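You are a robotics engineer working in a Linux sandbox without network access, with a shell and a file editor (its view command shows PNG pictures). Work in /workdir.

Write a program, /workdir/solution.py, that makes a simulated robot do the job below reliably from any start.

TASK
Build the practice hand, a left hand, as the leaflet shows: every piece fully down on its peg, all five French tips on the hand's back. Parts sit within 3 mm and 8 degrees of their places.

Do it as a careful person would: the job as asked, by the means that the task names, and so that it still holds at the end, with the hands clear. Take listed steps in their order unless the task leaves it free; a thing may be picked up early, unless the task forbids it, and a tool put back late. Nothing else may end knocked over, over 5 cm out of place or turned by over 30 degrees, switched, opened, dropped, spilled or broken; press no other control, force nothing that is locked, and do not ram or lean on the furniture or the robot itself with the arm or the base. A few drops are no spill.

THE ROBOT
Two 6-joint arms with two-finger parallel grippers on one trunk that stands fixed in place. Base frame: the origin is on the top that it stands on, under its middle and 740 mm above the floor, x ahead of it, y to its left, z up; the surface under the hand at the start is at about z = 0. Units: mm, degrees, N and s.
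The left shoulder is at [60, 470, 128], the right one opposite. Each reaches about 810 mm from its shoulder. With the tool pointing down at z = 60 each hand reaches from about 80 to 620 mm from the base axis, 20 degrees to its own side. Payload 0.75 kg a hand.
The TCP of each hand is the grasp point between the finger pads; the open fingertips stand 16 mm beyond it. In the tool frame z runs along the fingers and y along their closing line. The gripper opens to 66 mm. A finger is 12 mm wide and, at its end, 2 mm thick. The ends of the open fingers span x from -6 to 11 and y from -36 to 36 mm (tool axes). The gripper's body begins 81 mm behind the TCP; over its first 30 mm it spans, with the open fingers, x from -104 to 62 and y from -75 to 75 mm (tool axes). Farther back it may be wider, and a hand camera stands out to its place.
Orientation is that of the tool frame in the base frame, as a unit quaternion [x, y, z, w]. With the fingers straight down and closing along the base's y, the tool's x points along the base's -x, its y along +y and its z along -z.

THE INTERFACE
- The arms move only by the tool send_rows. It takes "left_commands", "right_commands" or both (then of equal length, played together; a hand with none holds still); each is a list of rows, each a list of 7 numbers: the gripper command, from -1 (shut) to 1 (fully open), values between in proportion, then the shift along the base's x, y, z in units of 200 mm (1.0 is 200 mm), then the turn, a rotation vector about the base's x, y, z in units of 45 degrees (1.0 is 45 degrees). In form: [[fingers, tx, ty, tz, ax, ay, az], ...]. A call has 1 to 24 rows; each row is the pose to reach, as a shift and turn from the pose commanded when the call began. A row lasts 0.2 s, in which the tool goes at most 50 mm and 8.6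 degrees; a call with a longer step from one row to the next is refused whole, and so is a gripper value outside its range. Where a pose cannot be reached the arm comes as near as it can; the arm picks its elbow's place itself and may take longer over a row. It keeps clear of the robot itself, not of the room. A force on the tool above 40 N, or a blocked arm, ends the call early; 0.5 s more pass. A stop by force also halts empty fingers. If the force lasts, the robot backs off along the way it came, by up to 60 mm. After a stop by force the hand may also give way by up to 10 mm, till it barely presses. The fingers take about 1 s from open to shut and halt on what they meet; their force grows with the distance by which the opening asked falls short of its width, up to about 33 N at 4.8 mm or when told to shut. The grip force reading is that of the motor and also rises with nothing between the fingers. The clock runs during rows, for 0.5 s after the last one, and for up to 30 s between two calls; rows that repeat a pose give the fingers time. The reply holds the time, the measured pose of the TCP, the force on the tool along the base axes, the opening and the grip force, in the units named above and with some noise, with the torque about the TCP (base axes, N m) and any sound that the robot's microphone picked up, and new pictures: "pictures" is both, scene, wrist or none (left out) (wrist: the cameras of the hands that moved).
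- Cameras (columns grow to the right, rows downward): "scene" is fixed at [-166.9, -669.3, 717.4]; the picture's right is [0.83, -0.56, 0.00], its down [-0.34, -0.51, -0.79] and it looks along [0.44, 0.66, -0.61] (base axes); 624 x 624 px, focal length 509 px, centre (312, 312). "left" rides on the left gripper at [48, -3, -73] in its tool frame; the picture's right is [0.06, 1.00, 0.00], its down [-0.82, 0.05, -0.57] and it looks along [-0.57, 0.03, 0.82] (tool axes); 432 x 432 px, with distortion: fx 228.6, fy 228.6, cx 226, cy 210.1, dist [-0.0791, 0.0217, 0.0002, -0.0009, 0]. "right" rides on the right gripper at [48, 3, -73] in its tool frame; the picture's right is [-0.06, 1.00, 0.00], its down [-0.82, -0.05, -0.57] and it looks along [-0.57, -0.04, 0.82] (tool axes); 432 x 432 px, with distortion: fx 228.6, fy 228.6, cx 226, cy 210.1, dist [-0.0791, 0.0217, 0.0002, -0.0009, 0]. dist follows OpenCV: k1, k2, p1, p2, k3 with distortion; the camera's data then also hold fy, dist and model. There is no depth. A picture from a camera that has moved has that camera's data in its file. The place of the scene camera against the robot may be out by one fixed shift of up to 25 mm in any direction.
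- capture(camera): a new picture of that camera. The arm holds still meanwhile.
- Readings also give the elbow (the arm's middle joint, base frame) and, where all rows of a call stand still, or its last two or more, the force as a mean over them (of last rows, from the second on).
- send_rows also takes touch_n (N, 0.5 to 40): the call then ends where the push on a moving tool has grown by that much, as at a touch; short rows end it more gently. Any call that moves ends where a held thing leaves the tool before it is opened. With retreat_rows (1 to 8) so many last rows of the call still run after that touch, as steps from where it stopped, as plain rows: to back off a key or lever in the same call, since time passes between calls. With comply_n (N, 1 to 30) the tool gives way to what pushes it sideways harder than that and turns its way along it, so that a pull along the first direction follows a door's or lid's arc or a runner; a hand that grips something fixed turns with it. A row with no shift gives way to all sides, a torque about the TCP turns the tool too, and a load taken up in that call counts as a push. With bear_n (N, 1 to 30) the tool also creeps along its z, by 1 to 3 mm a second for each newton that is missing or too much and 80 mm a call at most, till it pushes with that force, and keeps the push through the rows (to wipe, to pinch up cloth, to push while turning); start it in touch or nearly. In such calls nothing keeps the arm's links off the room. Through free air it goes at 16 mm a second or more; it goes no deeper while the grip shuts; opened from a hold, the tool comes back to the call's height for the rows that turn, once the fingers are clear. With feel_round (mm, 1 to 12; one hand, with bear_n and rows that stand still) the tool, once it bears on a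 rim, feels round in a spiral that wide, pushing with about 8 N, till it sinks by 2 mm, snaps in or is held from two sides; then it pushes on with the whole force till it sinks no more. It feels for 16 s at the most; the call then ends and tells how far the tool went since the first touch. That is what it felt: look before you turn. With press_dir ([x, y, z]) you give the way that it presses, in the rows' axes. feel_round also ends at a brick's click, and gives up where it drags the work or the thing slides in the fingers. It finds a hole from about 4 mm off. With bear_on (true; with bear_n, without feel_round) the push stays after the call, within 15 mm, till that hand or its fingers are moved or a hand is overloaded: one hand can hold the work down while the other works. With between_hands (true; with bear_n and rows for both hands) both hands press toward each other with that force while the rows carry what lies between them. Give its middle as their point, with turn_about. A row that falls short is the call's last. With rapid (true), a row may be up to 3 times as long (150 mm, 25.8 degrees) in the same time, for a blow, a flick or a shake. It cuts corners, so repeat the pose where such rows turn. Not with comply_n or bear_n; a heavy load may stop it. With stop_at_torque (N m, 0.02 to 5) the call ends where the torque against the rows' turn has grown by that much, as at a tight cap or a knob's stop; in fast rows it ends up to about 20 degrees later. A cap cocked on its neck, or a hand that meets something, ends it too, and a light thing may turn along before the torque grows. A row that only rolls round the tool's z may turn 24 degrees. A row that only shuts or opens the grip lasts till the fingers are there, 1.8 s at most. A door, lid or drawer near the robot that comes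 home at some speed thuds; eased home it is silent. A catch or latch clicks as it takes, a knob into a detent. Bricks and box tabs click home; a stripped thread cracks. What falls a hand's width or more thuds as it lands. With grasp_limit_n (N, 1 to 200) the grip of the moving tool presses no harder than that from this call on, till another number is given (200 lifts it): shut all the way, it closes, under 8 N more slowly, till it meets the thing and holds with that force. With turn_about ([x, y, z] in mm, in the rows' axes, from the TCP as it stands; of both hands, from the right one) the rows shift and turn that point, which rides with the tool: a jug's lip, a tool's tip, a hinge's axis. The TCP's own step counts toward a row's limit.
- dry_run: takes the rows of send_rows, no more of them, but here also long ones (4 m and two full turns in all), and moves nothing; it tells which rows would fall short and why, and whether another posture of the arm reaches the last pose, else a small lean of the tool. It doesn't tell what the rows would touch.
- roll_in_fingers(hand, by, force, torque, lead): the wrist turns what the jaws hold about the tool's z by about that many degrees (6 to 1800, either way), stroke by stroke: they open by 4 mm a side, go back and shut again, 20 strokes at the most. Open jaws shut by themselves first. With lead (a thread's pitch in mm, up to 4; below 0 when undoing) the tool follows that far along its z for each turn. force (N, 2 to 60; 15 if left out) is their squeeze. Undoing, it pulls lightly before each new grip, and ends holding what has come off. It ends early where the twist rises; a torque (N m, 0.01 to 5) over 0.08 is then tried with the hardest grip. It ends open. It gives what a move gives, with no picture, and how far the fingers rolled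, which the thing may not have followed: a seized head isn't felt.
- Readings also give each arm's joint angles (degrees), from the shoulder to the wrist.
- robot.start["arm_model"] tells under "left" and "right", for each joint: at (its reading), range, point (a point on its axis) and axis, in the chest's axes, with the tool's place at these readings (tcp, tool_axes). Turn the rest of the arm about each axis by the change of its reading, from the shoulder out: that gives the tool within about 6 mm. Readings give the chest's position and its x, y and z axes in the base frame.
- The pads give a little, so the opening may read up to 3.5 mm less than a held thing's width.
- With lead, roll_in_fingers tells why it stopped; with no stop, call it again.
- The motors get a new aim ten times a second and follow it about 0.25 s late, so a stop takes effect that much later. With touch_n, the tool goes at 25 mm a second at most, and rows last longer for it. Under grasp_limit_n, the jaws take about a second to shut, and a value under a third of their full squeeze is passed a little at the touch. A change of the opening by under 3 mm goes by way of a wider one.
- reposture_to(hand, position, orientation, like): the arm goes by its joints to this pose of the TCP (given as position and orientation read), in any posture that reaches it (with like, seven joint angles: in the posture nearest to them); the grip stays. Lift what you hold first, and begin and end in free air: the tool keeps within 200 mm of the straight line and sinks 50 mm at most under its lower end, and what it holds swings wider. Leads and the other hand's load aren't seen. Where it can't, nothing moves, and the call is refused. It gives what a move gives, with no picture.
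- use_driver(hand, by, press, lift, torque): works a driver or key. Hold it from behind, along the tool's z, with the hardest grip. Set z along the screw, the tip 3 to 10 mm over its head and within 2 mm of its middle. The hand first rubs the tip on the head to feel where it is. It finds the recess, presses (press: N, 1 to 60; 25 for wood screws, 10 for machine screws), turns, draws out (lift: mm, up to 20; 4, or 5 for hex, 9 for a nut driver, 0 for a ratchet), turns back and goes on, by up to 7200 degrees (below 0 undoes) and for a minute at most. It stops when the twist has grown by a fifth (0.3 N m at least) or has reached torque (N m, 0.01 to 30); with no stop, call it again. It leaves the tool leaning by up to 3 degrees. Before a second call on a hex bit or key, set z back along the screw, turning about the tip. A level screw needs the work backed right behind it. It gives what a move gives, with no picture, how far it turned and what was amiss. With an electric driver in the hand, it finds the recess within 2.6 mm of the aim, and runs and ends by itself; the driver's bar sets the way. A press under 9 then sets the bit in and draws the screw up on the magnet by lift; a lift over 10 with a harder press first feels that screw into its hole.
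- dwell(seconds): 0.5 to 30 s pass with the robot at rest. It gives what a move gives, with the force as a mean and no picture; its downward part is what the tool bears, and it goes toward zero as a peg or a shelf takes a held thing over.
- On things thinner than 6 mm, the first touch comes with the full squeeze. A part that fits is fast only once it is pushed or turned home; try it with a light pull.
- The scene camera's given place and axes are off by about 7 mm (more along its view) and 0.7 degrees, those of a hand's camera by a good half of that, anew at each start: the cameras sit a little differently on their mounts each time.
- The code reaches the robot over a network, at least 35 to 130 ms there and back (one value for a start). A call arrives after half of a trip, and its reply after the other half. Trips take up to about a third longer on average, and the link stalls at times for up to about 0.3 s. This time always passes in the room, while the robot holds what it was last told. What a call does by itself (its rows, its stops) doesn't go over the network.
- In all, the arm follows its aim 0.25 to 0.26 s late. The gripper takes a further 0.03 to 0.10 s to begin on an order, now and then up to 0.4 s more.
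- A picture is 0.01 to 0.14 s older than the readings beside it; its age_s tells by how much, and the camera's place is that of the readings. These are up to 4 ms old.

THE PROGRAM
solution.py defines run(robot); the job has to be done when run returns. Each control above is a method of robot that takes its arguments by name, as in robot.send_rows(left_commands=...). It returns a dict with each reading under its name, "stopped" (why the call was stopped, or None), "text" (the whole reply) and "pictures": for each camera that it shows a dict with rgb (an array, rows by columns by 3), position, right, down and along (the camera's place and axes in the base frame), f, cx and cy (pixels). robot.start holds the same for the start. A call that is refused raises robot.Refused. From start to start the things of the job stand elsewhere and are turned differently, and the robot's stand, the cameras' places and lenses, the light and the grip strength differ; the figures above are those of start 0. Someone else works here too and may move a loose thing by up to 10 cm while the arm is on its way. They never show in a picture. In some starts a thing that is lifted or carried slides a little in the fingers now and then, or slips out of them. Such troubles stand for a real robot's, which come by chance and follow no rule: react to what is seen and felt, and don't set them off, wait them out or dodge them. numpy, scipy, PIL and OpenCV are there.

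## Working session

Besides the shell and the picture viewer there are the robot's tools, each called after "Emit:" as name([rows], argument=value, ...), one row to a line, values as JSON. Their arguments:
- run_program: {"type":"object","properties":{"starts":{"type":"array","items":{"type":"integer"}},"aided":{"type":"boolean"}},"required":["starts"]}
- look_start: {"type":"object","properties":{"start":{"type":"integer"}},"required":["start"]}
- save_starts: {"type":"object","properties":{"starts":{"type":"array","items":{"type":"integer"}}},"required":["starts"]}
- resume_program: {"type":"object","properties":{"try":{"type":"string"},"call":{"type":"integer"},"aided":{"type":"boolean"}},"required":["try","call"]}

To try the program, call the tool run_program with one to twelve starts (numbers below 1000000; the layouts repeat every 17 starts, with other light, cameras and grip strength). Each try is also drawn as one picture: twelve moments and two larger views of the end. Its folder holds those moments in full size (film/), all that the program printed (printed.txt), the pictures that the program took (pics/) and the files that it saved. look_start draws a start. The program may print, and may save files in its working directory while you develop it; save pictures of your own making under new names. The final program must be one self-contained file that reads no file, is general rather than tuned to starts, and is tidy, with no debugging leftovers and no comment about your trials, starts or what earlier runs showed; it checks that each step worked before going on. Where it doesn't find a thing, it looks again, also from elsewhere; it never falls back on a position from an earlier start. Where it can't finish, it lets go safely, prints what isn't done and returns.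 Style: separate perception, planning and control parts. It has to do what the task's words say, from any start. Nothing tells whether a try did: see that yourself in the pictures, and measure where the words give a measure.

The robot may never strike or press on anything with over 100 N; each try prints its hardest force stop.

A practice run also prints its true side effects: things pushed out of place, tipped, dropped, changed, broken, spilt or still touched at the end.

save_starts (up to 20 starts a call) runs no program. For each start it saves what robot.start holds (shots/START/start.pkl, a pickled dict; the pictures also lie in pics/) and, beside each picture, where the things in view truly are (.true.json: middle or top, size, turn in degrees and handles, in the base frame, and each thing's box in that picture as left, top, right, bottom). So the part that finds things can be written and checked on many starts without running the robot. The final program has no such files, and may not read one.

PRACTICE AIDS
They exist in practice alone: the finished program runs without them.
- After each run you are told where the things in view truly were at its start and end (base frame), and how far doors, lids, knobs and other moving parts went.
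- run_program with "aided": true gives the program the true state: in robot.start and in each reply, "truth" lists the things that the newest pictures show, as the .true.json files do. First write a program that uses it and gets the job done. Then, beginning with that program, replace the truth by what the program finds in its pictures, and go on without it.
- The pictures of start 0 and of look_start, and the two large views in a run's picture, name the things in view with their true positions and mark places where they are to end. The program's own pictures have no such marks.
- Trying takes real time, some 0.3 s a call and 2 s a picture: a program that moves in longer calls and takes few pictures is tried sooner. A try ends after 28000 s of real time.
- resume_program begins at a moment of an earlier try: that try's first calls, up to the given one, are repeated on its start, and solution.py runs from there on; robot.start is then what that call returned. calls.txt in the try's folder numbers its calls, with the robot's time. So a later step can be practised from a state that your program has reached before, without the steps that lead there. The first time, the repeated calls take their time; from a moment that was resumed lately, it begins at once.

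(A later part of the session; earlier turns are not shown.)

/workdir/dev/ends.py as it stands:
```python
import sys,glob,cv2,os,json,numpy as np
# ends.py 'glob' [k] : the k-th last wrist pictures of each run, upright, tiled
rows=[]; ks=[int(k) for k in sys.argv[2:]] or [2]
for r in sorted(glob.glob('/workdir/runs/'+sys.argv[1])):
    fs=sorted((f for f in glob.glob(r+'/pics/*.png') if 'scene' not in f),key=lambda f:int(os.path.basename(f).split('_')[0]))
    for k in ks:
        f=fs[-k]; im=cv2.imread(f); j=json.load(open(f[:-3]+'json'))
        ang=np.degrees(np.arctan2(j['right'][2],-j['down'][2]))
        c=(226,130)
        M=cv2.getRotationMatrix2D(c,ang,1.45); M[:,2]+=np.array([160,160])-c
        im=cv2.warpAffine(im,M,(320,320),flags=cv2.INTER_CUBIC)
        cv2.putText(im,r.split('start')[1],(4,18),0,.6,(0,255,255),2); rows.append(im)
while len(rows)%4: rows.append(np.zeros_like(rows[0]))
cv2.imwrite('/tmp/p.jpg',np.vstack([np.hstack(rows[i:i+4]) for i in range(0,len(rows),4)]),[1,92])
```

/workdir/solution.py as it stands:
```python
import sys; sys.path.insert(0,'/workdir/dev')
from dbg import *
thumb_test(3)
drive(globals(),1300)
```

```bash
cd /workdir; grep -E "MOVE|TROUBLE|left |refit|REVIEW" runs/039_start257/full.txt | head -22 | cut -c1-110; awk '/MOVE cuff/{n++} n==1' runs/039_start257/full.txt | grep -E "gate|felt|  seen  |MOVE" | sed -E 's/ +/ /g' | cut -c1-70 | head -16; awk '/MOVE palm/{n++} n==1' runs/039_start257/full.txt | grep -E "gate|felt|  seen  " | sed -E 's/ +/ /g' | cut -c1-70 | head -18
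```

```text
[1] MOVE wrist piece wrist piece [342. -96.  30.] True left 0.9 seat
[2] INCH left 0 59.957 51.716 38.222 9.376 78.668 -36.12 0.343 1.0 -1.0 -1.0 1.0 1.0 0.28 0.0 2.713 0.0 -4.074
[2] INCH left 0 59.972 52.307 40.054 9.486 74.896 -35.819 0.343 1.0 1.0 -1.0 -1.0 1.0 0.265 0.0 0.912 0.0 -1.2
[3] INCH left 0 60.167 52.513 40.875 9.582 73.717 -35.823 0.343 1.0 1.0 -1.0 -1.0 1.0 0.263 0.0 1.6 0.0 -2.491
[3] INCH left 0 60.429 52.483 42.141 9.535 71.637 -35.749 0.343 1.0 1.0 -1.0 -1.0 1.0 0.105 0.0 0.886 0.0 -1.2
[3] INCH left 0 60.512 52.462 43.044 9.446 70.198 -35.838 0.343 1.0 1.0 -1.0 -1.0 1.0 0.077 0.0 0.367 0.0 -0.4
[3] INCH left 0 60.599 52.421 43.349 9.416 69.812 -35.798 0.343 1.0 1.0 -1.0 -1.0 1.0 0.026 0.0 0.235 0.0 -0.2
[6] INCH left 0 47.782 31.131 71.275 14.558 69.534 -51.851 -1.0 -1.0 1.0 1.0 -1.0 -1.0 0.226 0.0 1.324 0.0 -1.
[6] INCH left 0 47.891 31.164 71.747 14.774 68.466 -52.088 1.0 -1.0 1.0 1.0 -1.0 -1.0 0.094 0.0 1.019 0.0 -0.9
[7] INCH left 0 48.022 30.954 73.601 14.793 66.815 -52.206 1.0 -1.0 1.0 1.0 -1.0 -1.0 0.063 0.0 1.095 0.0 -1.5
[7] INCH left 0 48.058 31.099 74.161 14.885 65.764 -52.255 1.0 -1.0 1.0 1.0 -1.0 -1.0 0.009 0.0 0.605 0.0 -0.7
[8] INCH left 0 48.096 30.978 74.993 14.852 64.796 -52.17 1.0 -1.0 1.0 1.0 -1.0 -1.0 0.011 0.0 0.429 0.0 -0.60
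[8] INCH left 0 48.097 30.974 75.253 14.893 64.436 -52.259 1.0 -1.0 1.0 1.0 -1.0 -1.0 0.002 0.0 0.282 0.0 -0.3
[8] INCH left 0 48.16 30.933 75.766 14.819 63.723 -52.229 1.0 -1.0 1.0 1.0 -1.0 -1.0 0.335 0.0 4.869 0.0 -6.89
[10]     left  -0.2 0.2 -0.1 0.1 0.1 -0.2 0.74 -0.2
[12] MOVE cuff cuff [ 291. -230.   11.] True right 2.2 seat
[35]     TROUBLE the cuff does not go on [381.  30.  46.]
[37] MOVE cuff cuff [222. -30.  11.] True left 0.8 seat
[38] INCH left 0 70.818 35.706 69.129 3.409 74.154 -32.837 1.0 1.0 -1.0 1.0 -1.0 -1.0 -0.0 0.0 3.04 0.0 -4.46 
[38] INCH left 0 70.802 35.882 71.575 3.392 69.878 -33.294 1.0 1.0 1.0 1.0 -1.0 -1.0 0.029 0.0 1.401 0.0 -1.71
[38] INCH left 0 70.8 35.958 72.731 3.305 68.322 -33.344 1.0 1.0 1.0 1.0 -1.0 -1.0 0.058 0.0 0.622 0.0 -0.726 
[39] INCH left 0 70.828 35.892 73.398 3.279 67.612 -33.342 1.0 1.0 1.0 1.0 -1.0 -1.0 0.113 0.0 1.808 0.0 -2.84
[12] MOVE cuff cuff [ 291. -230. 11.] True right 2.2 seat
[19] seen -0.4 0.3 13.2 -0.0 -1.0 0.6 0.53
[20] seen 0.4 -0.5 5.0 0.3 -1.0 0.2 0.53
[20] gate -0.5 -0.9 0.8 0.5 -0.6 -0.1 True
[20] felt -1.5 0.5 0.9 0.9 -0.3 -0.3 False
[21] seen -1.7 0.6 1.1 1.6 0.1 -1.2 0.54
[22] seen 0.5 -0.2 3.8 1.2 -1.1 -0.5 0.53
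[22] gate 0.5 -0.2 3.8 1.2 -1.1 -0.5 True
[22] felt -1.8 1.4 1.0 1.8 -0.1 -0.9 True
[23] seen -1.7 1.4 1.2 1.9 -0.1 -1.9 0.54
[24] seen -0.2 1.0 5.6 -0.1 -0.3 1.3 0.74
[24] gate -0.0 0.5 3.8 -0.1 -0.4 1.3 True
[24] felt -1.5 1.2 0.2 0.4 0.1 1.2 False
[25] seen -1.9 1.2 0.1 0.5 0.5 0.8 0.75
[26] seen 0.2 -0.3 3.1 0.0 -0.5 1.6 0.74
[26] gate 0.2 -0.3 3.1 0.0 -0.5 1.6 True
[55] seen 0.1 1.5 32.0 1.1 0.9 1.1 0.81
[56] seen -0.1 -0.9 21.4 0.5 0.1 1.0 0.77
[56] gate -0.0 -0.5 21.0 0.5 -0.0 1.1 True
[56] felt -1.5 0.7 18.2 0.7 0.3 0.8 True
[57] seen -0.8 0.7 18.0 0.7 -0.1 0.8 0.78
[58] seen -0.0 -0.7 21.2 0.5 -0.3 0.9 0.79
[58] gate -0.0 -0.7 21.2 0.5 -0.3 0.8 True
[58] felt -0.5 -1.9 18.6 0.4 -0.2 0.6 True
[59] seen 0.9 -1.8 18.5 0.1 -2.0 0.6 0.72
[60] seen 0.2 0.6 22.1 -0.5 -0.5 1.6 0.69
[60] gate 0.2 0.6 22.1 -0.5 -0.5 1.3 True
[60] felt 1.2 -0.1 19.1 -0.7 -0.7 1.3 True
[61] seen 1.6 -0.1 18.9 -0.8 -0.9 1.8 0.70
[62] seen 0.5 0.3 22.3 -0.5 -0.8 1.9 0.69
[62] gate 0.5 0.3 22.3 -0.5 -0.8 1.4 True
[62] felt -1.8 1.8 17.9 -0.4 -0.2 0.9 True
[63] seen -1.4 1.4 18.0 -0.5 -0.9 1.3 0.67
[64] seen 1.4 0.1 22.7 -0.7 -1.5 2.0 0.69
```

```bash
cd /workdir && python dev/final.py /workdir/solution.py && cp solution.py final_040.py && rm -rf src_040 && cp -r src src_040 && diff final_037.py solution.py | grep '^>'
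```

```text
unused ['run']
undefined []
2743 lines; 0 over 120
>         self.stand.loosen(share * spread(0.3, 0, 0, 0.15))
> SQUARE, IN_LINE = 4 * DEG, 1.6
>     def swing_back(self):
>         """Brings the gripped piece into the plane of the hand, which turns the palm square on its peg."""
>         piece, seat = self.piece, self.seat
>         stray = np.clip(seat.stray(), -4, 4)
>         if abs(stray) > IN_LINE / 2:
>             goal = shift(*-stray * seat.ideal[:3, 1]) @ piece.pose
>             Approach(self.worker.arm, lambda: piece.local, lambda: goal).close_in(0, 0.6, 1)
>             self.look(spread(0.2, 0.2, 0.5, 0.5), 0.8)
> 
>         """For a piece that was gripped where it sits. Those below it follow as far as their pegs make them."""
>         if self.seat.misturn() / SQUARE > abs(self.seat.stray()) / IN_LINE:
>             self.set_right()
>         else:
>             self.swing_back()
>     def stray(self):
>         """How far the piece's middle stands out of the plane that the hand would have without play."""
>         middle = MIDDLES[self.kind]
>         return (carry(inverse(self.ideal) @ self.piece.pose, middle) - middle)[1]
> 
>     def crookedness(self):
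>         """Over 1 if the piece is worth setting straight."""
>         return max(self.misturn() / SQUARE, abs(self.stray()) / IN_LINE)
> 
>         wrong = max(far, abs(self.stray())) > 3 or max(angle, self.misturn()) > 8 * DEG
>         return "does not sit right" if wrong else None
>     TRIES_A_SEAT, SWEEPS_A_SEAT, TURNS_A_SEAT, SECONDS = 24, 3, 3, 7000
>         """Sets a tip straight where it sits, if it can."""
>     def crooked_seat(self):
>         """The seat of the tip that the play of the pegs has left most crooked, if that matters; or None."""
>         return max((seat for seat in tips if seat.crookedness() > 1), key=Seat.crookedness, default=None)
>             seat = self.next_seat() or self.crooked_seat()
```

Emit:
run_program(starts=[260,261,262,263,264,265,266,267,268,269,270,271])

```text
start 260: the program ran to its end; ended at 1734 s after 933 calls; force stops 0; side effects: none; picture: runs/040_start260/film.png
truly, at the start (base frame, mm): wrist piece middle [280.0, -128.0, 37.0], turned -121.0 degrees; gold cuff middle [58.0, -240.0, 12.0], turned 159.0 degrees; palm piece middle [351.0, -292.0, 56.0], turned 136.0 degrees; long finger joint middle [270.0, 124.0, 30.0], turned -39.0 degrees; short finger joint middle [177.0, -51.0, 22.0], turned -26.0 degrees; fingertip middle [102.0, 24.0, 22.0], turned 29.0 degrees; long finger joint middle [172.0, 261.0, 30.0], turned -26.0 degrees; short finger joint middle [182.0, 76.0, 22.0], turned 106.0 degrees; fingertip middle [82.0, -16.0, 22.0], turned 53.0 degrees; long finger joint middle [208.0, 344.0, 9.0], turned -176.0 degrees; short finger joint middle [349.0, 354.0, 16.0], turned 80.0 degrees; fingertip middle [101.0, 152.0, 22.0], turned 29.0 degrees; long finger joint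 middle [104.0, 211.0, 30.0], turned 141.0 degrees; short finger joint middle [181.0, -159.0, 22.0], turned -142.0 degrees; fingertip middle [180.0, -100.0, 22.0], turned 69.0 degrees; thumb joint middle [193.0, 134.0, 26.0], turned 70.0 degrees
truly, at the end (base frame, mm): wrist piece middle [275.0, -10.0, 55.0], turned -90.0 degrees; gold cuff middle [276.0, -9.0, 30.0], turned 90.0 degrees; palm piece middle [275.0, -19.0, 118.0], turned -89.0 degrees; long finger joint middle [274.0, 29.0, 165.0], turned -89.0 degrees; short finger joint middle [275.0, -21.0, 208.0], turned -87.0 degrees; fingertip middle [275.0, -51.0, 223.0], turned -91.0 degrees; long finger joint middle [275.0, -21.0, 179.0], turned 91.0 degrees; short finger joint middle [275.0, 5.0, 204.0], turned 88.0 degrees; fingertip middle [275.0, 6.0, 224.0], turned -92.0 degrees; long finger joint middle [275.0, -45.0, 174.0], turned 88.0 degrees; short finger joint middle [276.0, -49.0, 203.0], turned -91.0 degrees; fingertip middle [275.0, -22.0, 228.0], turned -86.0 degrees; long finger joint middle [275.0, 4.0, 175.0], turned -89.0 degrees; short finger joint middle [274.0, 35.0, 193.0], turned -90.0 degrees; fingertip middle [274.0, 39.0, 213.0], turned -89.0 degrees; thumb joint middle [276.0, -73.0, 130.0], turned -89.0 degrees
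The practice hand is built.

start 261: the program ran to its end; ended at 1561 s after 921 calls; force stops 0; side effects: none; picture: runs/040_start261/film.png
truly, at the start (base frame, mm): wrist piece middle [285.0, -145.0, 37.0], turned -90.0 degrees; gold cuff middle [236.0, -240.0, 12.0], turned 89.0 degrees; palm piece middle [366.0, -270.0, 56.0], turned -66.0 degrees; long finger joint middle [243.0, 154.0, 30.0], turned -71.0 degrees; short finger joint middle [208.0, 57.0, 22.0], turned 110.0 degrees; fingertip middle [317.0, 214.0, 22.0], turned 162.0 degrees; long finger joint middle [410.0, 299.0, 30.0], turned -154.0 degrees; short finger joint middle [410.0, 121.0, 22.0], turned -159.0 degrees; fingertip middle [323.0, 352.0, 16.0], turned -59.0 degrees; long finger joint middle [416.0, 50.0, 30.0], turned -96.0 degrees; short finger joint middle [221.0, -88.0, 22.0], turned 124.0 degrees; fingertip middle [377.0, 171.0, 22.0], turned -4.0 degrees; long finger joint middle [218.0, 356.0, 24.0], turned 94.0 degrees; short finger joint middle [201.0, -4.0, 22.0], turned 12.0 degrees; fingertip middle [136.0, -35.0, 22.0], turned 103.0 degrees; thumb joint middle [402.0, -150.0, 26.0], turned -30.0 degrees
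truly, at the end (base frame, mm): wrist piece middle [325.0, -10.0, 55.0], turned -90.0 degrees; gold cuff middle [325.0, -9.0, 30.0], turned 90.0 degrees; palm piece middle [325.0, -20.0, 118.0], turned -89.0 degrees; long finger joint middle [326.0, -21.0, 179.0], turned -89.0 degrees; short finger joint middle [326.0, -22.0, 208.0], turned 93.0 degrees; fingertip middle [325.0, 6.0, 224.0], turned -90.0 degrees; long finger joint middle [325.0, 4.0, 175.0], turned 91.0 degrees; short finger joint middle [324.0, 35.0, 193.0], turned -89.0 degrees; fingertip middle [326.0, -51.0, 223.0], turned -91.0 degrees; long finger joint middle [325.0, 29.0, 165.0], turned 90.0 degrees; short finger joint middle [325.0, 5.0, 204.0], turned 91.0 degrees; fingertip middle [325.0, -22.0, 228.0], turned -88.0 degrees; long finger joint middle [326.0, -45.0, 174.0], turned -89.0 degrees; short finger joint middle [326.0, -49.0, 203.0], turned 89.0 degrees; fingertip middle [324.0, 38.0, 213.0], turned -90.0 degrees; thumb joint middle [326.0, -73.0, 130.0], turned -89.0 degrees
The practice hand is built.

start 262: the program ran to its end; ended at 1850 s after 1044 calls; force stops 0; side effects: none; picture: runs/040_start262/film.png
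truly, at the start (base frame, mm): wrist piece middle [300.0, -135.0, 37.0], turned -133.0 degrees; gold cuff middle [181.0, -314.0, 12.0], turned 169.0 degrees; palm piece middle [329.0, -276.0, 56.0], turned -15.0 degrees; long finger joint middle [163.0, 19.0, 30.0], turned 77.0 degrees; short finger joint middle [277.0, 143.0, 22.0], turned -57.0 degrees; fingertip middle [136.0, 186.0, 22.0], turned -72.0 degrees; long finger joint middle [250.0, 238.0, 30.0], turned -35.0 degrees; short finger joint middle [142.0, 349.0, 8.0], turned 8.0 degrees; fingertip middle [102.0, 248.0, 22.0], turned -109.0 degrees; long finger joint middle [461.0, 329.0, 24.0], turned 89.0 degrees; short finger joint middle [261.0, 394.0, 16.0], turned 124.0 degrees; fingertip middle [87.0, -47.0, 22.0], turned -9.0 degrees; long finger joint middle [230.0, -187.0, 30.0], turned -162.0 degrees; fingertip middle [20.0, 201.0, 7.0], turned 124.0 degrees; thumb joint middle [186.0, 117.0, 26.0], turned 157.0 degrees; thumb tip middle [173.0, -161.0, 24.0], turned 49.0 degrees
truly, at the end (base frame, mm): wrist piece middle [275.0, -10.0, 55.0], turned -90.0 degrees; gold cuff middle [275.0, -10.0, 30.0], turned -91.0 degrees; palm piece middle [275.0, -20.0, 118.0], turned -90.0 degrees; long finger joint middle [275.0, -46.0, 174.0], turned 89.0 degrees; short finger joint middle [275.0, -21.0, 208.0], turned 90.0 degrees; fingertip middle [274.0, 6.0, 224.0], turned -86.0 degrees; long finger joint middle [275.0, 4.0, 175.0], turned -88.0 degrees; short finger joint middle [275.0, -49.0, 203.0], turned 89.0 degrees; fingertip middle [274.0, -22.0, 228.0], turned -90.0 degrees; long finger joint middle [275.0, 29.0, 165.0], turned -89.0 degrees; short finger joint middle [275.0, 35.0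, 193.0], turned 92.0 degrees; fingertip middle [274.0, 38.0, 213.0], turned -89.0 degrees; long finger joint middle [275.0, -21.0, 179.0], turned -90.0 degrees; short finger joint middle [275.0, 5.0, 204.0], turned -87.0 degrees; fingertip middle [275.0, -52.0, 223.0], turned -91.0 degrees; thumb joint middle [275.0, -73.0, 130.0], turned -90.0 degrees
little finger's short joint: the short joint is no longer there
The practice hand is built.

start 263: the program ran to its end; ended at 1704 s after 983 calls; force stops 0; side effects: none; picture: runs/040_start263/film.png
truly, at the start (base frame, mm): wrist piece middle [267.0, -31.0, 37.0], turned -67.0 degrees; gold cuff middle [377.0, -112.0, 12.0], turned -47.0 degrees; palm piece middle [409.0, -187.0, 56.0], turned 180.0 degrees; long finger joint middle [381.0, 246.0, 30.0], turned 32.0 degrees; short finger joint middle [176.0, 367.0, 22.0], turned 179.0 degrees; fingertip middle [320.0, 282.0, 22.0], turned -62.0 degrees; long finger joint middle [400.0, 360.0, 30.0], turned -100.0 degrees; short finger joint middle [191.0, 246.0, 22.0], turned -141.0 degrees; fingertip middle [468.0, 360.0, 22.0], turned 19.0 degrees; long finger joint middle [84.0, 323.0, 24.0], turned 116.0 degrees; short finger joint middle [205.0, -53.0, 22.0], turned 35.0 degrees; fingertip middle [496.0, 304.0, 8.0], turned 78.0 degrees; long finger joint middle [309.0, 153.0, 30.0], turned -117.0 degrees; short finger joint middle [209.0, 338.0, 22.0], turned 27.0 degrees; fingertip middle [138.0, 182.0, 8.0], turned -90.0 degrees; thumb joint middle [204.0, 141.0, 26.0], turned 98.0 degrees
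truly, at the end (base frame, mm): wrist piece middle [375.0, 40.0, 55.0], turned -90.0 degrees; gold cuff middle [374.0, 40.0, 30.0], turned 90.0 degrees; palm piece middle [376.0, 30.0, 118.0], turned -90.0 degrees; long finger joint middle [376.0, 53.0, 175.0], turned -90.0 degrees; short finger joint middle [375.0, 1.0, 203.0], turned -92.0 degrees; fingertip middle [376.0, 56.0, 224.0], turned -89.0 degrees; long finger joint middle [375.0, 4.0, 174.0], turned 90.0 degrees; short finger joint middle [376.0, 55.0, 204.0], turned 91.0 degrees; fingertip middle [375.0, 88.0, 213.0], turned -89.0 degrees; long finger joint middle [376.0, 29.0, 179.0], turned -90.0 degrees; short finger joint middle [376.0, 84.0, 193.0], turned 91.0 degrees; fingertip middle [375.0, -2.0, 223.0], turned -93.0 degrees; long finger joint middle [375.0, 79.0, 165.0], turned 90.0 degrees; short finger joint middle [376.0, 28.0, 208.0], turned 91.0 degrees; fingertip middle [376.0, 28.0, 228.0], turned -89.0 degrees; thumb joint middle [376.0, -23.0, 130.0], turned -90.0 degrees
wrist piece: the wrist piece is no longer there
The practice hand is built.

start 264: the program ran to its end; ended at 1929 s after 1055 calls; force stops 0; side effects: none; picture: runs/040_start264/film.png
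truly, at the start (base frame, mm): wrist piece middle [308.0, -123.0, 37.0], turned 78.0 degrees; gold cuff middle [130.0, -157.0, 12.0], turned -25.0 degrees; palm piece middle [353.0, -247.0, 56.0], turned 103.0 degrees; long finger joint middle [345.0, 346.0, 9.0], turned 11.0 degrees; short finger joint middle [269.0, 228.0, 22.0], turned -23.0 degrees; fingertip middle [296.0, 131.0, 22.0], turned 131.0 degrees; long finger joint middle [250.0, 184.0, 30.0], turned -87.0 degrees; short finger joint middle [119.0, 364.0, 16.0], turned 69.0 degrees; fingertip middle [197.0, 145.0, 22.0], turned 113.0 degrees; long finger joint middle [397.0, -123.0, 30.0], turned 51.0 degrees; short finger joint middle [468.0, 318.0, 16.0], turned 139.0 degrees; fingertip middle [301.0, 84.0, 22.0], turned -175.0 degrees; long finger joint middle [153.0, 161.0, 30.0], turned -170.0 degrees; short finger joint middle [416.0, 229.0, 22.0], turned -114.0 degrees; fingertip middle [151.0, -28.0, 22.0], turned 171.0 degrees; thumb joint middle [226.0, -122.0, 26.0], turned -64.0 degrees
truly, at the end (base frame, mm): wrist piece middle [325.0, -10.0, 55.0], turned 90.0 degrees; gold cuff middle [326.0, -10.0, 30.0], turned -90.0 degrees; palm piece middle [325.0, -20.0, 118.0], turned -90.0 degrees; long finger joint middle [326.0, -45.0, 174.0], turned -89.0 degrees; short finger joint middle [325.0, -21.0, 208.0], turned 91.0 degrees; fingertip middle [324.0, -22.0, 228.0], turned -89.0 degrees; long finger joint middle [325.0, -20.0, 180.0], turned 91.0 degrees; short finger joint middle [326.0, -49.0, 203.0], turned 91.0 degrees; fingertip middle [326.0, -51.0, 223.0], turned -89.0 degrees; long finger joint middle [325.0, 29.0, 165.0], turned -90.0 degrees; short finger joint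 middle [325.0, 6.0, 204.0], turned 88.0 degrees; fingertip middle [325.0, 7.0, 224.0], turned -92.0 degrees; long finger joint middle [325.0, 4.0, 175.0], turned -92.0 degrees; short finger joint middle [325.0, 35.0, 193.0], turned -89.0 degrees; fingertip middle [325.0, 38.0, 213.0], turned -90.0 degrees; thumb joint middle [326.0, -73.0, 130.0], turned -90.0 degrees
The practice hand is built.

start 265: the program ran to its end; ended at 1968 s after 1095 calls; force stops 0; side effects: none; picture: runs/040_start265/film.png
truly, at the start (base frame, mm): wrist piece middle [220.0, -237.0, 37.0], turned -1.0 degrees; gold cuff middle [49.0, -137.0, 11.0], turned 172.0 degrees; palm piece middle [317.0, -258.0, 56.0], turned -132.0 degrees; long finger joint middle [191.0, 264.0, 30.0], turned 47.0 degrees; fingertip middle [-2.0, 252.0, 16.0], turned -55.0 degrees; long finger joint middle [188.0, 61.0, 30.0], turned 47.0 degrees; short finger joint middle [141.0, 68.0, 22.0], turned 103.0 degrees; fingertip middle [94.0, 6.0, 22.0], turned -26.0 degrees; long finger joint middle [220.0, 345.0, 9.0], turned 12.0 degrees; short finger joint middle [85.0, -48.0, 22.0], turned 7.0 degrees; fingertip middle [257.0, 172.0, 22.0], turned 152.0 degrees; long finger joint middle [269.0, 218.0, 30.0], turned -6.0 degrees; short finger joint middle [216.0, 223.0, 22.0], turned -165.0 degrees; fingertip middle [321.0, 405.0, 16.0], turned -9.0 degrees; thumb joint middle [158.0, -195.0, 26.0], turned -147.0 degrees; hand stand middle [275.0, -10.0, 24.0], turned -90.0 degrees
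truly, at the end (base frame, mm): wrist piece middle [275.0, -10.0, 55.0], turned 90.0 degrees; gold cuff middle [276.0, -9.0, 30.0], turned 91.0 degrees; palm piece middle [275.0, -19.0, 118.0], turned -89.0 degrees; long finger joint middle [275.0, -20.0, 179.0], turned -89.0 degrees; short finger joint middle [275.0, -21.0, 208.0], turned -89.0 degrees; fingertip middle [275.0, -22.0, 228.0], turned -89.0 degrees; long finger joint middle [275.0, 30.0, 165.0], turned 91.0 degrees; short finger joint middle [275.0, 5.0, 204.0], turned 91.0 degrees; fingertip middle [275.0, 39.0, 213.0], turned -91.0 degrees; long finger joint middle [276.0, -45.0, 174.0], turned -89.0 degrees; short finger joint middle [275.0, 35.0, 193.0], turned -89.0 degrees; fingertip middle [275.0, 6.0, 224.0], turned -89.0 degrees; long finger joint middle [275.0, 4.0, 175.0], turned 91.0 degrees; short finger joint middle [276.0, -49.0, 203.0], turned 90.0 degrees; fingertip middle [275.0, -51.0, 223.0], turned -90.0 degrees; thumb joint middle [276.0, -73.0, 130.0], turned -91.0 degrees
cuff: the cuff is no longer there
index finger's short joint: the short joint is no longer there
The practice hand is built.

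start 266: the program ran to its end; ended at 1707 s after 959 calls; force stops 0; side effects: none; picture: runs/040_start266/film.png
truly, at the start (base frame, mm): wrist piece middle [255.0, -78.0, 37.0], turned -28.0 degrees; gold cuff middle [48.0, -117.0, 10.0], turned -143.0 degrees; palm piece middle [352.0, -241.0, 56.0], turned -143.0 degrees; long finger joint middle [190.0, 251.0, 30.0], turned -109.0 degrees; short finger joint middle [248.0, 274.0, 22.0], turned 76.0 degrees; fingertip middle [180.0, 196.0, 22.0], turned -12.0 degrees; long finger joint middle [343.0, 131.0, 30.0], turned 12.0 degrees; short finger joint middle [189.0, 92.0, 22.0], turned -138.0 degrees; fingertip middle [102.0, -51.0, 22.0], turned 34.0 degrees; long finger joint middle [275.0, 353.0, 30.0], turned -46.0 degrees; short finger joint middle [99.0, 166.0, 22.0], turned 119.0 degrees; fingertip middle [62.0, 161.0, 22.0], turned -82.0 degrees; long finger joint middle [351.0, 394.0, 9.0], turned -1.0 degrees; short finger joint middle [275.0, 165.0, 22.0], turned 38.0 degrees; fingertip middle [221.0, 360.0, 22.0], turned 6.0 degrees; thumb joint middle [171.0, -180.0, 26.0], turned -16.0 degrees
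truly, at the end (base frame, mm): wrist piece middle [275.0, 40.0, 55.0], turned -89.0 degrees; gold cuff middle [276.0, 40.0, 30.0], turned 87.0 degrees; palm piece middle [275.0, 30.0, 118.0], turned -90.0 degrees; long finger joint middle [275.0, 79.0, 165.0], turned -90.0 degrees; short finger joint middle [275.0, 1.0, 203.0], turned -93.0 degrees; fingertip middle [274.0, 89.0, 213.0], turned -90.0 degrees; long finger joint middle [275.0, 54.0, 175.0], turned 89.0 degrees; short finger joint middle [275.0, 29.0, 208.0], turned -92.0 degrees; fingertip middle [275.0, 28.0, 228.0], turned -92.0 degrees; long finger joint middle [275.0, 29.0, 179.0], turned -92.0 degrees; short finger joint middle [275.0, 55.0, 204.0], turned 89.0 degrees; fingertip middle [275.0, -2.0, 223.0], turned -93.0 degrees; long finger joint middle [275.0, 5.0, 174.0], turned -92.0 degrees; short finger joint middle [275.0, 85.0, 193.0], turned -90.0 degrees; fingertip middle [274.0, 56.0, 224.0], turned -91.0 degrees; thumb joint middle [275.0, -23.0, 130.0], turned 92.0 degrees
The practice hand is built.

start 267: the program ran to its end; ended at 1846 s after 1042 calls; force stops 0; side effects: none; picture: runs/040_start267/film.png
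truly, at the start (base frame, mm): wrist piece middle [269.0, -142.0, 37.0], turned -113.0 degrees; gold cuff middle [36.0, -237.0, 9.0], turned -69.0 degrees; palm piece middle [342.0, -287.0, 56.0], turned -123.0 degrees; long finger joint middle [389.0, 317.0, 24.0], turned 164.0 degrees; short finger joint middle [145.0, 348.0, 16.0], turned -12.0 degrees; fingertip middle [133.0, 58.0, 22.0], turned -180.0 degrees; long finger joint middle [190.0, 100.0, 30.0], turned -161.0 degrees; short finger joint middle [187.0, -120.0, 22.0], turned 75.0 degrees; fingertip middle [429.0, 261.0, 16.0], turned 160.0 degrees; long finger joint middle [359.0, 85.0, 30.0], turned 0.0 degrees; short finger joint middle [291.0, 353.0, 16.0], turned 130.0 degrees; fingertip middle [134.0, -73.0, 22.0], turned -128.0 degrees; long finger joint middle [370.0, 387.0, 24.0], turned -165.0 degrees; short finger joint middle [69.0, 212.0, 22.0], turned -57.0 degrees; fingertip middle [176.0, 186.0, 22.0], turned 34.0 degrees; thumb joint middle [183.0, -59.0, 26.0], turned -140.0 degrees
truly, at the end (base frame, mm): wrist piece middle [275.0, -10.0, 55.0], turned -89.0 degrees; gold cuff middle [275.0, -9.0, 30.0], turned -89.0 degrees; palm piece middle [275.0, -20.0, 118.0], turned -89.0 degrees; long finger joint middle [275.0, -21.0, 180.0], turned 91.0 degrees; short finger joint middle [276.0, -49.0, 203.0], turned 90.0 degrees; fingertip middle [275.0, -52.0, 223.0], turned -90.0 degrees; long finger joint middle [276.0, -46.0, 174.0], turned -90.0 degrees; short finger joint middle [275.0, 34.0, 193.0], turned 91.0 degrees; fingertip middle [274.0, 38.0, 213.0], turned -89.0 degrees; long finger joint middle [275.0, 29.0, 165.0], turned -89.0 degrees; short finger joint middle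 [275.0, -21.0, 208.0], turned -91.0 degrees; fingertip middle [275.0, 6.0, 224.0], turned -90.0 degrees; long finger joint middle [275.0, 4.0, 175.0], turned 91.0 degrees; short finger joint middle [275.0, 5.0, 204.0], turned 91.0 degrees; fingertip middle [275.0, -22.0, 228.0], turned -93.0 degrees; thumb joint middle [276.0, -73.0, 130.0], turned 90.0 degrees
The practice hand is built.

start 268: the program ran to its end; ended at 1804 s after 1056 calls; force stops 0; side effects: none; picture: runs/040_start268/film.png
truly, at the start (base frame, mm): wrist piece middle [305.0, -124.0, 37.0], turned 95.0 degrees; gold cuff middle [171.0, -262.0, 12.0], turned 68.0 degrees; palm piece middle [406.0, -294.0, 56.0], turned 105.0 degrees; long finger joint middle [226.0, 213.0, 30.0], turned -134.0 degrees; short finger joint middle [270.0, 365.0, 16.0], turned -151.0 degrees; fingertip middle [384.0, 148.0, 22.0], turned -114.0 degrees; long finger joint middle [457.0, 270.0, 30.0], turned 40.0 degrees; short finger joint middle [408.0, 81.0, 22.0], turned -118.0 degrees; fingertip middle [92.0, 311.0, 16.0], turned -153.0 degrees; long finger joint middle [203.0, 269.0, 30.0], turned -138.0 degrees; short finger joint middle [236.0, 4.0, 22.0], turned -78.0 degrees; fingertip middle [217.0, -123.0, 22.0], turned 155.0 degrees; long finger joint middle [199.0, 95.0, 30.0], turned -109.0 degrees; short finger joint middle [193.0, 51.0, 22.0], turned -170.0 degrees; fingertip middle [481.0, 370.0, 16.0], turned -80.0 degrees; thumb joint middle [130.0, 122.0, 11.0], turned -90.0 degrees
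truly, at the end (base frame, mm): wrist piece middle [375.0, -10.0, 55.0], turned 90.0 degrees; gold cuff middle [376.0, -10.0, 30.0], turned -89.0 degrees; palm piece middle [376.0, -19.0, 118.0], turned -90.0 degrees; long finger joint middle [375.0, 4.0, 175.0], turned 91.0 degrees; short finger joint middle [376.0, -48.0, 203.0], turned -90.0 degrees; fingertip middle [375.0, 38.0, 214.0], turned -89.0 degrees; long finger joint middle [375.0, 29.0, 165.0], turned -90.0 degrees; short finger joint middle [375.0, 35.0, 193.0], turned -89.0 degrees; fingertip middle [375.0, -21.0, 228.0], turned -92.0 degrees; long finger joint middle [376.0, -20.0, 179.0], turned 89.0 degrees; short finger joint middle [376.0, -21.0, 208.0], turned -92.0 degrees; fingertip middle [375.0, 7.0, 224.0], turned -90.0 degrees; long finger joint middle [376.0, -45.0, 174.0], turned -90.0 degrees; short finger joint middle [375.0, 6.0, 204.0], turned 91.0 degrees; fingertip middle [376.0, -51.0, 223.0], turned -91.0 degrees; thumb joint middle [376.0, -73.0, 130.0], turned 90.0 degrees
thumb joint: the thumb joint is no longer there
The practice hand is built.

start 269: the program ran to its end; ended at 2119 s after 1168 calls; force stops 0; side effects: none; picture: runs/040_start269/film.png
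truly, at the start (base frame, mm): wrist piece middle [279.0, -150.0, 37.0], turned -11.0 degrees; gold cuff middle [106.0, -297.0, 12.0], turned 99.0 degrees; palm piece middle [311.0, -323.0, 56.0], turned -171.0 degrees; long finger joint middle [145.0, 40.0, 30.0], turned -3.0 degrees; fingertip middle [155.0, 336.0, 8.0], turned -180.0 degrees; long finger joint middle [274.0, 165.0, 30.0], turned 43.0 degrees; short finger joint middle [191.0, 167.0, 22.0], turned 102.0 degrees; fingertip middle [363.0, -19.0, 22.0], turned 27.0 degrees; long finger joint middle [268.0, 388.0, 24.0], turned -180.0 degrees; short finger joint middle [357.0, 279.0, 22.0], turned 43.0 degrees; fingertip middle [214.0, 320.0, 22.0], turned -19.0 degrees; long finger joint middle [200.0, 278.0, 30.0], turned -90.0 degrees; short finger joint middle [30.0, -108.0, 8.0], turned -94.0 degrees; fingertip middle [109.0, 25.0, 22.0], turned -54.0 degrees; thumb joint middle [101.0, 133.0, 26.0], turned 123.0 degrees; thumb tip middle [174.0, -281.0, 24.0], turned 127.0 degrees
truly, at the end (base frame, mm): wrist piece middle [275.0, -10.0, 55.0], turned 90.0 degrees; gold cuff middle [275.0, -9.0, 30.0], turned 89.0 degrees; palm piece middle [275.0, -20.0, 118.0], turned -90.0 degrees; long finger joint middle [275.0, 4.0, 175.0], turned -90.0 degrees; short finger joint middle [275.0, -49.0, 203.0], turned -90.0 degrees; fingertip middle [274.0, -52.0, 223.0], turned -89.0 degrees; long finger joint middle [275.0, 29.0, 165.0], turned 90.0 degrees; short finger joint middle [275.0, 5.0, 204.0], turned 90.0 degrees; fingertip middle [275.0, -22.0, 228.0], turned -92.0 degrees; long finger joint middle [275.0, -46.0, 174.0], turned -90.0 degrees; short finger joint middle [275.0, 34.0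, 193.0], turned -90.0 degrees; fingertip middle [275.0, 38.0, 213.0], turned -90.0 degrees; long finger joint middle [275.0, -21.0, 180.0], turned 89.0 degrees; short finger joint middle [275.0, -21.0, 208.0], turned -91.0 degrees; fingertip middle [274.0, 7.0, 224.0], turned -91.0 degrees; thumb joint middle [275.0, -73.0, 130.0], turned -89.0 degrees
The practice hand is built.

start 270: the program ran to its end; ended at 1604 s after 915 calls; force stops 0; side effects: none; picture: runs/040_start270/film.png
truly, at the start (base frame, mm): wrist piece middle [158.0, -7.0, 37.0], turned 176.0 degrees; gold cuff middle [208.0, -130.0, 12.0], turned -100.0 degrees; palm piece middle [320.0, -165.0, 56.0], turned -90.0 degrees; long finger joint middle [313.0, 180.0, 30.0], turned -89.0 degrees; short finger joint middle [350.0, 337.0, 22.0], turned -45.0 degrees; fingertip middle [334.0, 454.0, 16.0], turned 82.0 degrees; long finger joint middle [354.0, 281.0, 30.0], turned -117.0 degrees; short finger joint middle [138.0, 111.0, 22.0], turned 56.0 degrees; fingertip middle [110.0, 227.0, 22.0], turned -80.0 degrees; long finger joint middle [91.0, 343.0, 30.0], turned 83.0 degrees; short finger joint middle [288.0, 422.0, 16.0], turned -156.0 degrees; fingertip middle [98.0, -122.0, 22.0], turned -119.0 degrees; long finger joint middle [189.0, 250.0, 30.0], turned 63.0 degrees; short finger joint middle [212.0, -60.0, 22.0], turned 142.0 degrees; fingertip middle [387.0, 416.0, 16.0], turned 15.0 degrees; thumb joint middle [85.0, -264.0, 26.0], turned 84.0 degrees
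truly, at the end (base frame, mm): wrist piece middle [275.0, 40.0, 55.0], turned 90.0 degrees; gold cuff middle [276.0, 41.0, 30.0], turned -93.0 degrees; palm piece middle [275.0, 30.0, 118.0], turned -90.0 degrees; long finger joint middle [275.0, 54.0, 175.0], turned -90.0 degrees; short finger joint middle [275.0, 85.0, 193.0], turned -90.0 degrees; fingertip middle [274.0, 89.0, 213.0], turned -90.0 degrees; long finger joint middle [275.0, 29.0, 179.0], turned -90.0 degrees; short finger joint middle [275.0, 29.0, 208.0], turned 89.0 degrees; fingertip middle [275.0, 56.0, 224.0], turned -90.0 degrees; long finger joint middle [275.0, 4.0, 174.0], turned -90.0 degrees; short finger joint middle [275.0, 1.0, 203.0], turned -90.0 degrees; fingertip middle [275.0, 28.0, 228.0], turned -91.0 degrees; long finger joint middle [275.0, 79.0, 165.0], turned 90.0 degrees; short finger joint middle [275.0, 55.0, 204.0], turned 90.0 degrees; fingertip middle [275.0, -2.0, 223.0], turned -90.0 degrees; thumb joint middle [275.0, -23.0, 130.0], turned 92.0 degrees
The practice hand is built.

start 271: the program ran to its end; ended at 1596 s after 909 calls; force stops 0; side effects: none; picture: runs/040_start271/film.png
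truly, at the start (base frame, mm): wrist piece middle [291.0, -137.0, 37.0], turned -11.0 degrees; gold cuff middle [153.0, -246.0, 11.0], turned -138.0 degrees; palm piece middle [420.0, -215.0, 56.0], turned -90.0 degrees; long finger joint middle [174.0, 192.0, 30.0], turned -79.0 degrees; short finger joint middle [202.0, 20.0, 22.0], turned 142.0 degrees; fingertip middle [351.0, 397.0, 16.0], turned -149.0 degrees; long finger joint middle [310.0, 214.0, 30.0], turned -89.0 degrees; short finger joint middle [370.0, 156.0, 22.0], turned -135.0 degrees; fingertip middle [280.0, 284.0, 22.0], turned -123.0 degrees; long finger joint middle [389.0, 267.0, 30.0], turned -132.0 degrees; short finger joint middle [348.0, 301.0, 22.0], turned -59.0 degrees; fingertip middle [259.0, 55.0, 22.0], turned -178.0 degrees; long finger joint middle [413.0, 178.0, 30.0], turned 88.0 degrees; short finger joint middle [310.0, -217.0, 22.0], turned -12.0 degrees; fingertip middle [378.0, -211.0, 22.0], turned -175.0 degrees; thumb joint middle [163.0, -130.0, 26.0], turned 175.0 degrees
truly, at the end (base frame, mm): wrist piece middle [375.0, -10.0, 55.0], turned 90.0 degrees; gold cuff middle [375.0, -10.0, 30.0], turned 90.0 degrees; palm piece middle [375.0, -20.0, 118.0], turned -89.0 degrees; long finger joint middle [375.0, 29.0, 165.0], turned 91.0 degrees; short finger joint middle [376.0, -49.0, 203.0], turned 92.0 degrees; fingertip middle [374.0, 7.0, 224.0], turned -89.0 degrees; long finger joint middle [376.0, -21.0, 179.0], turned 90.0 degrees; short finger joint middle [375.0, 35.0, 193.0], turned 92.0 degrees; fingertip middle [376.0, -52.0, 223.0], turned -89.0 degrees; long finger joint middle [376.0, -45.0, 174.0], turned -88.0 degrees; short finger joint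 middle [376.0, -22.0, 208.0], turned 90.0 degrees; fingertip middle [376.0, -22.0, 228.0], turned -90.0 degrees; long finger joint middle [375.0, 4.0, 175.0], turned -90.0 degrees; short finger joint middle [375.0, 6.0, 204.0], turned -89.0 degrees; fingertip middle [374.0, 38.0, 213.0], turned -88.0 degrees; thumb joint middle [377.0, -73.0, 130.0], turned -89.0 degrees
index finger's long joint: the long joint sits badly in the jaws
The practice hand is built.
```

```bash
cd /workdir; cmp solution.py runs/040_start260/solution.py && echo same; python dev/ends.py '040*' 2
```

```text
same
```

View /tmp/p.jpg

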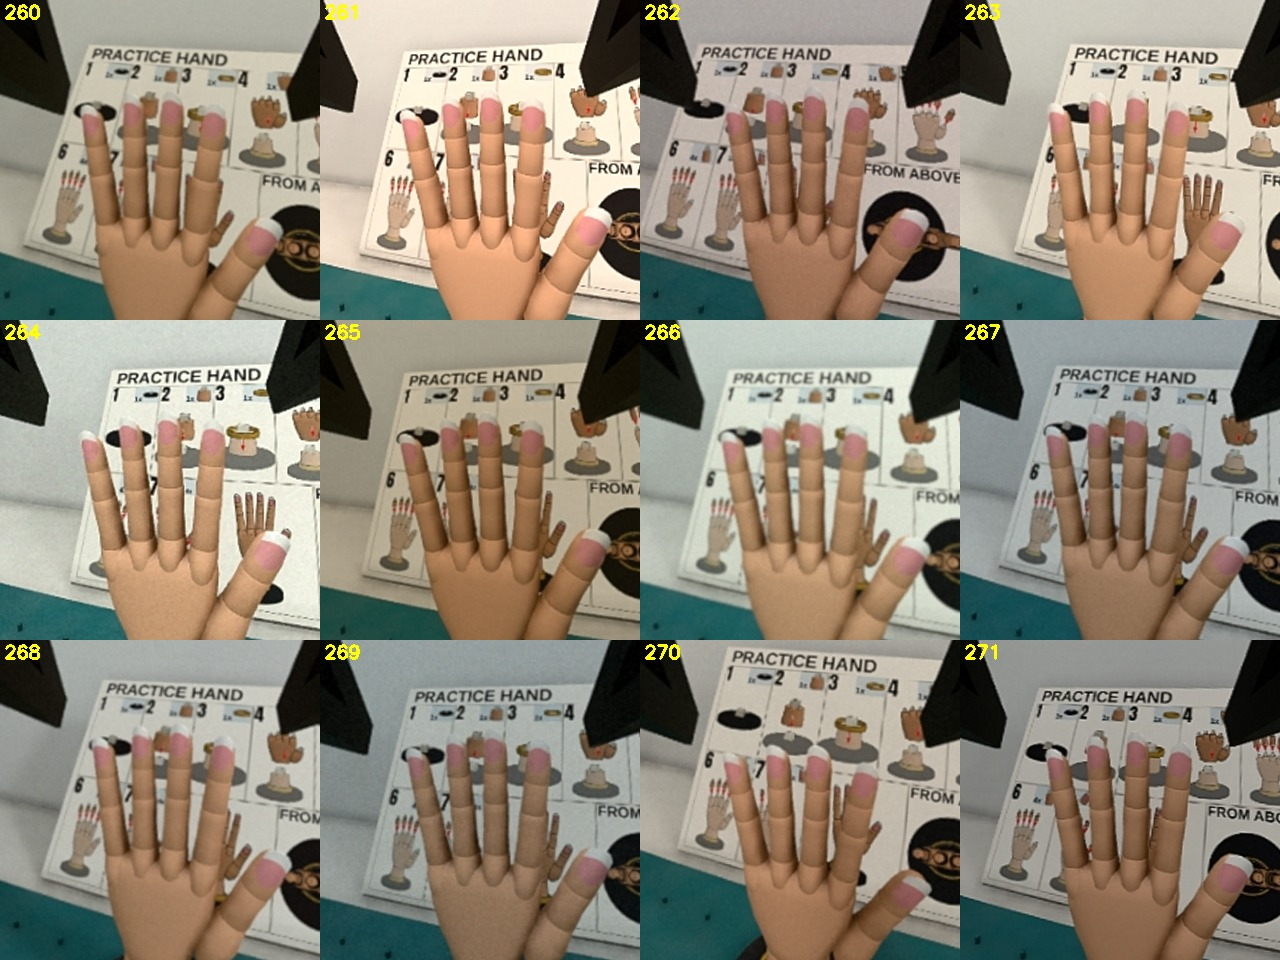

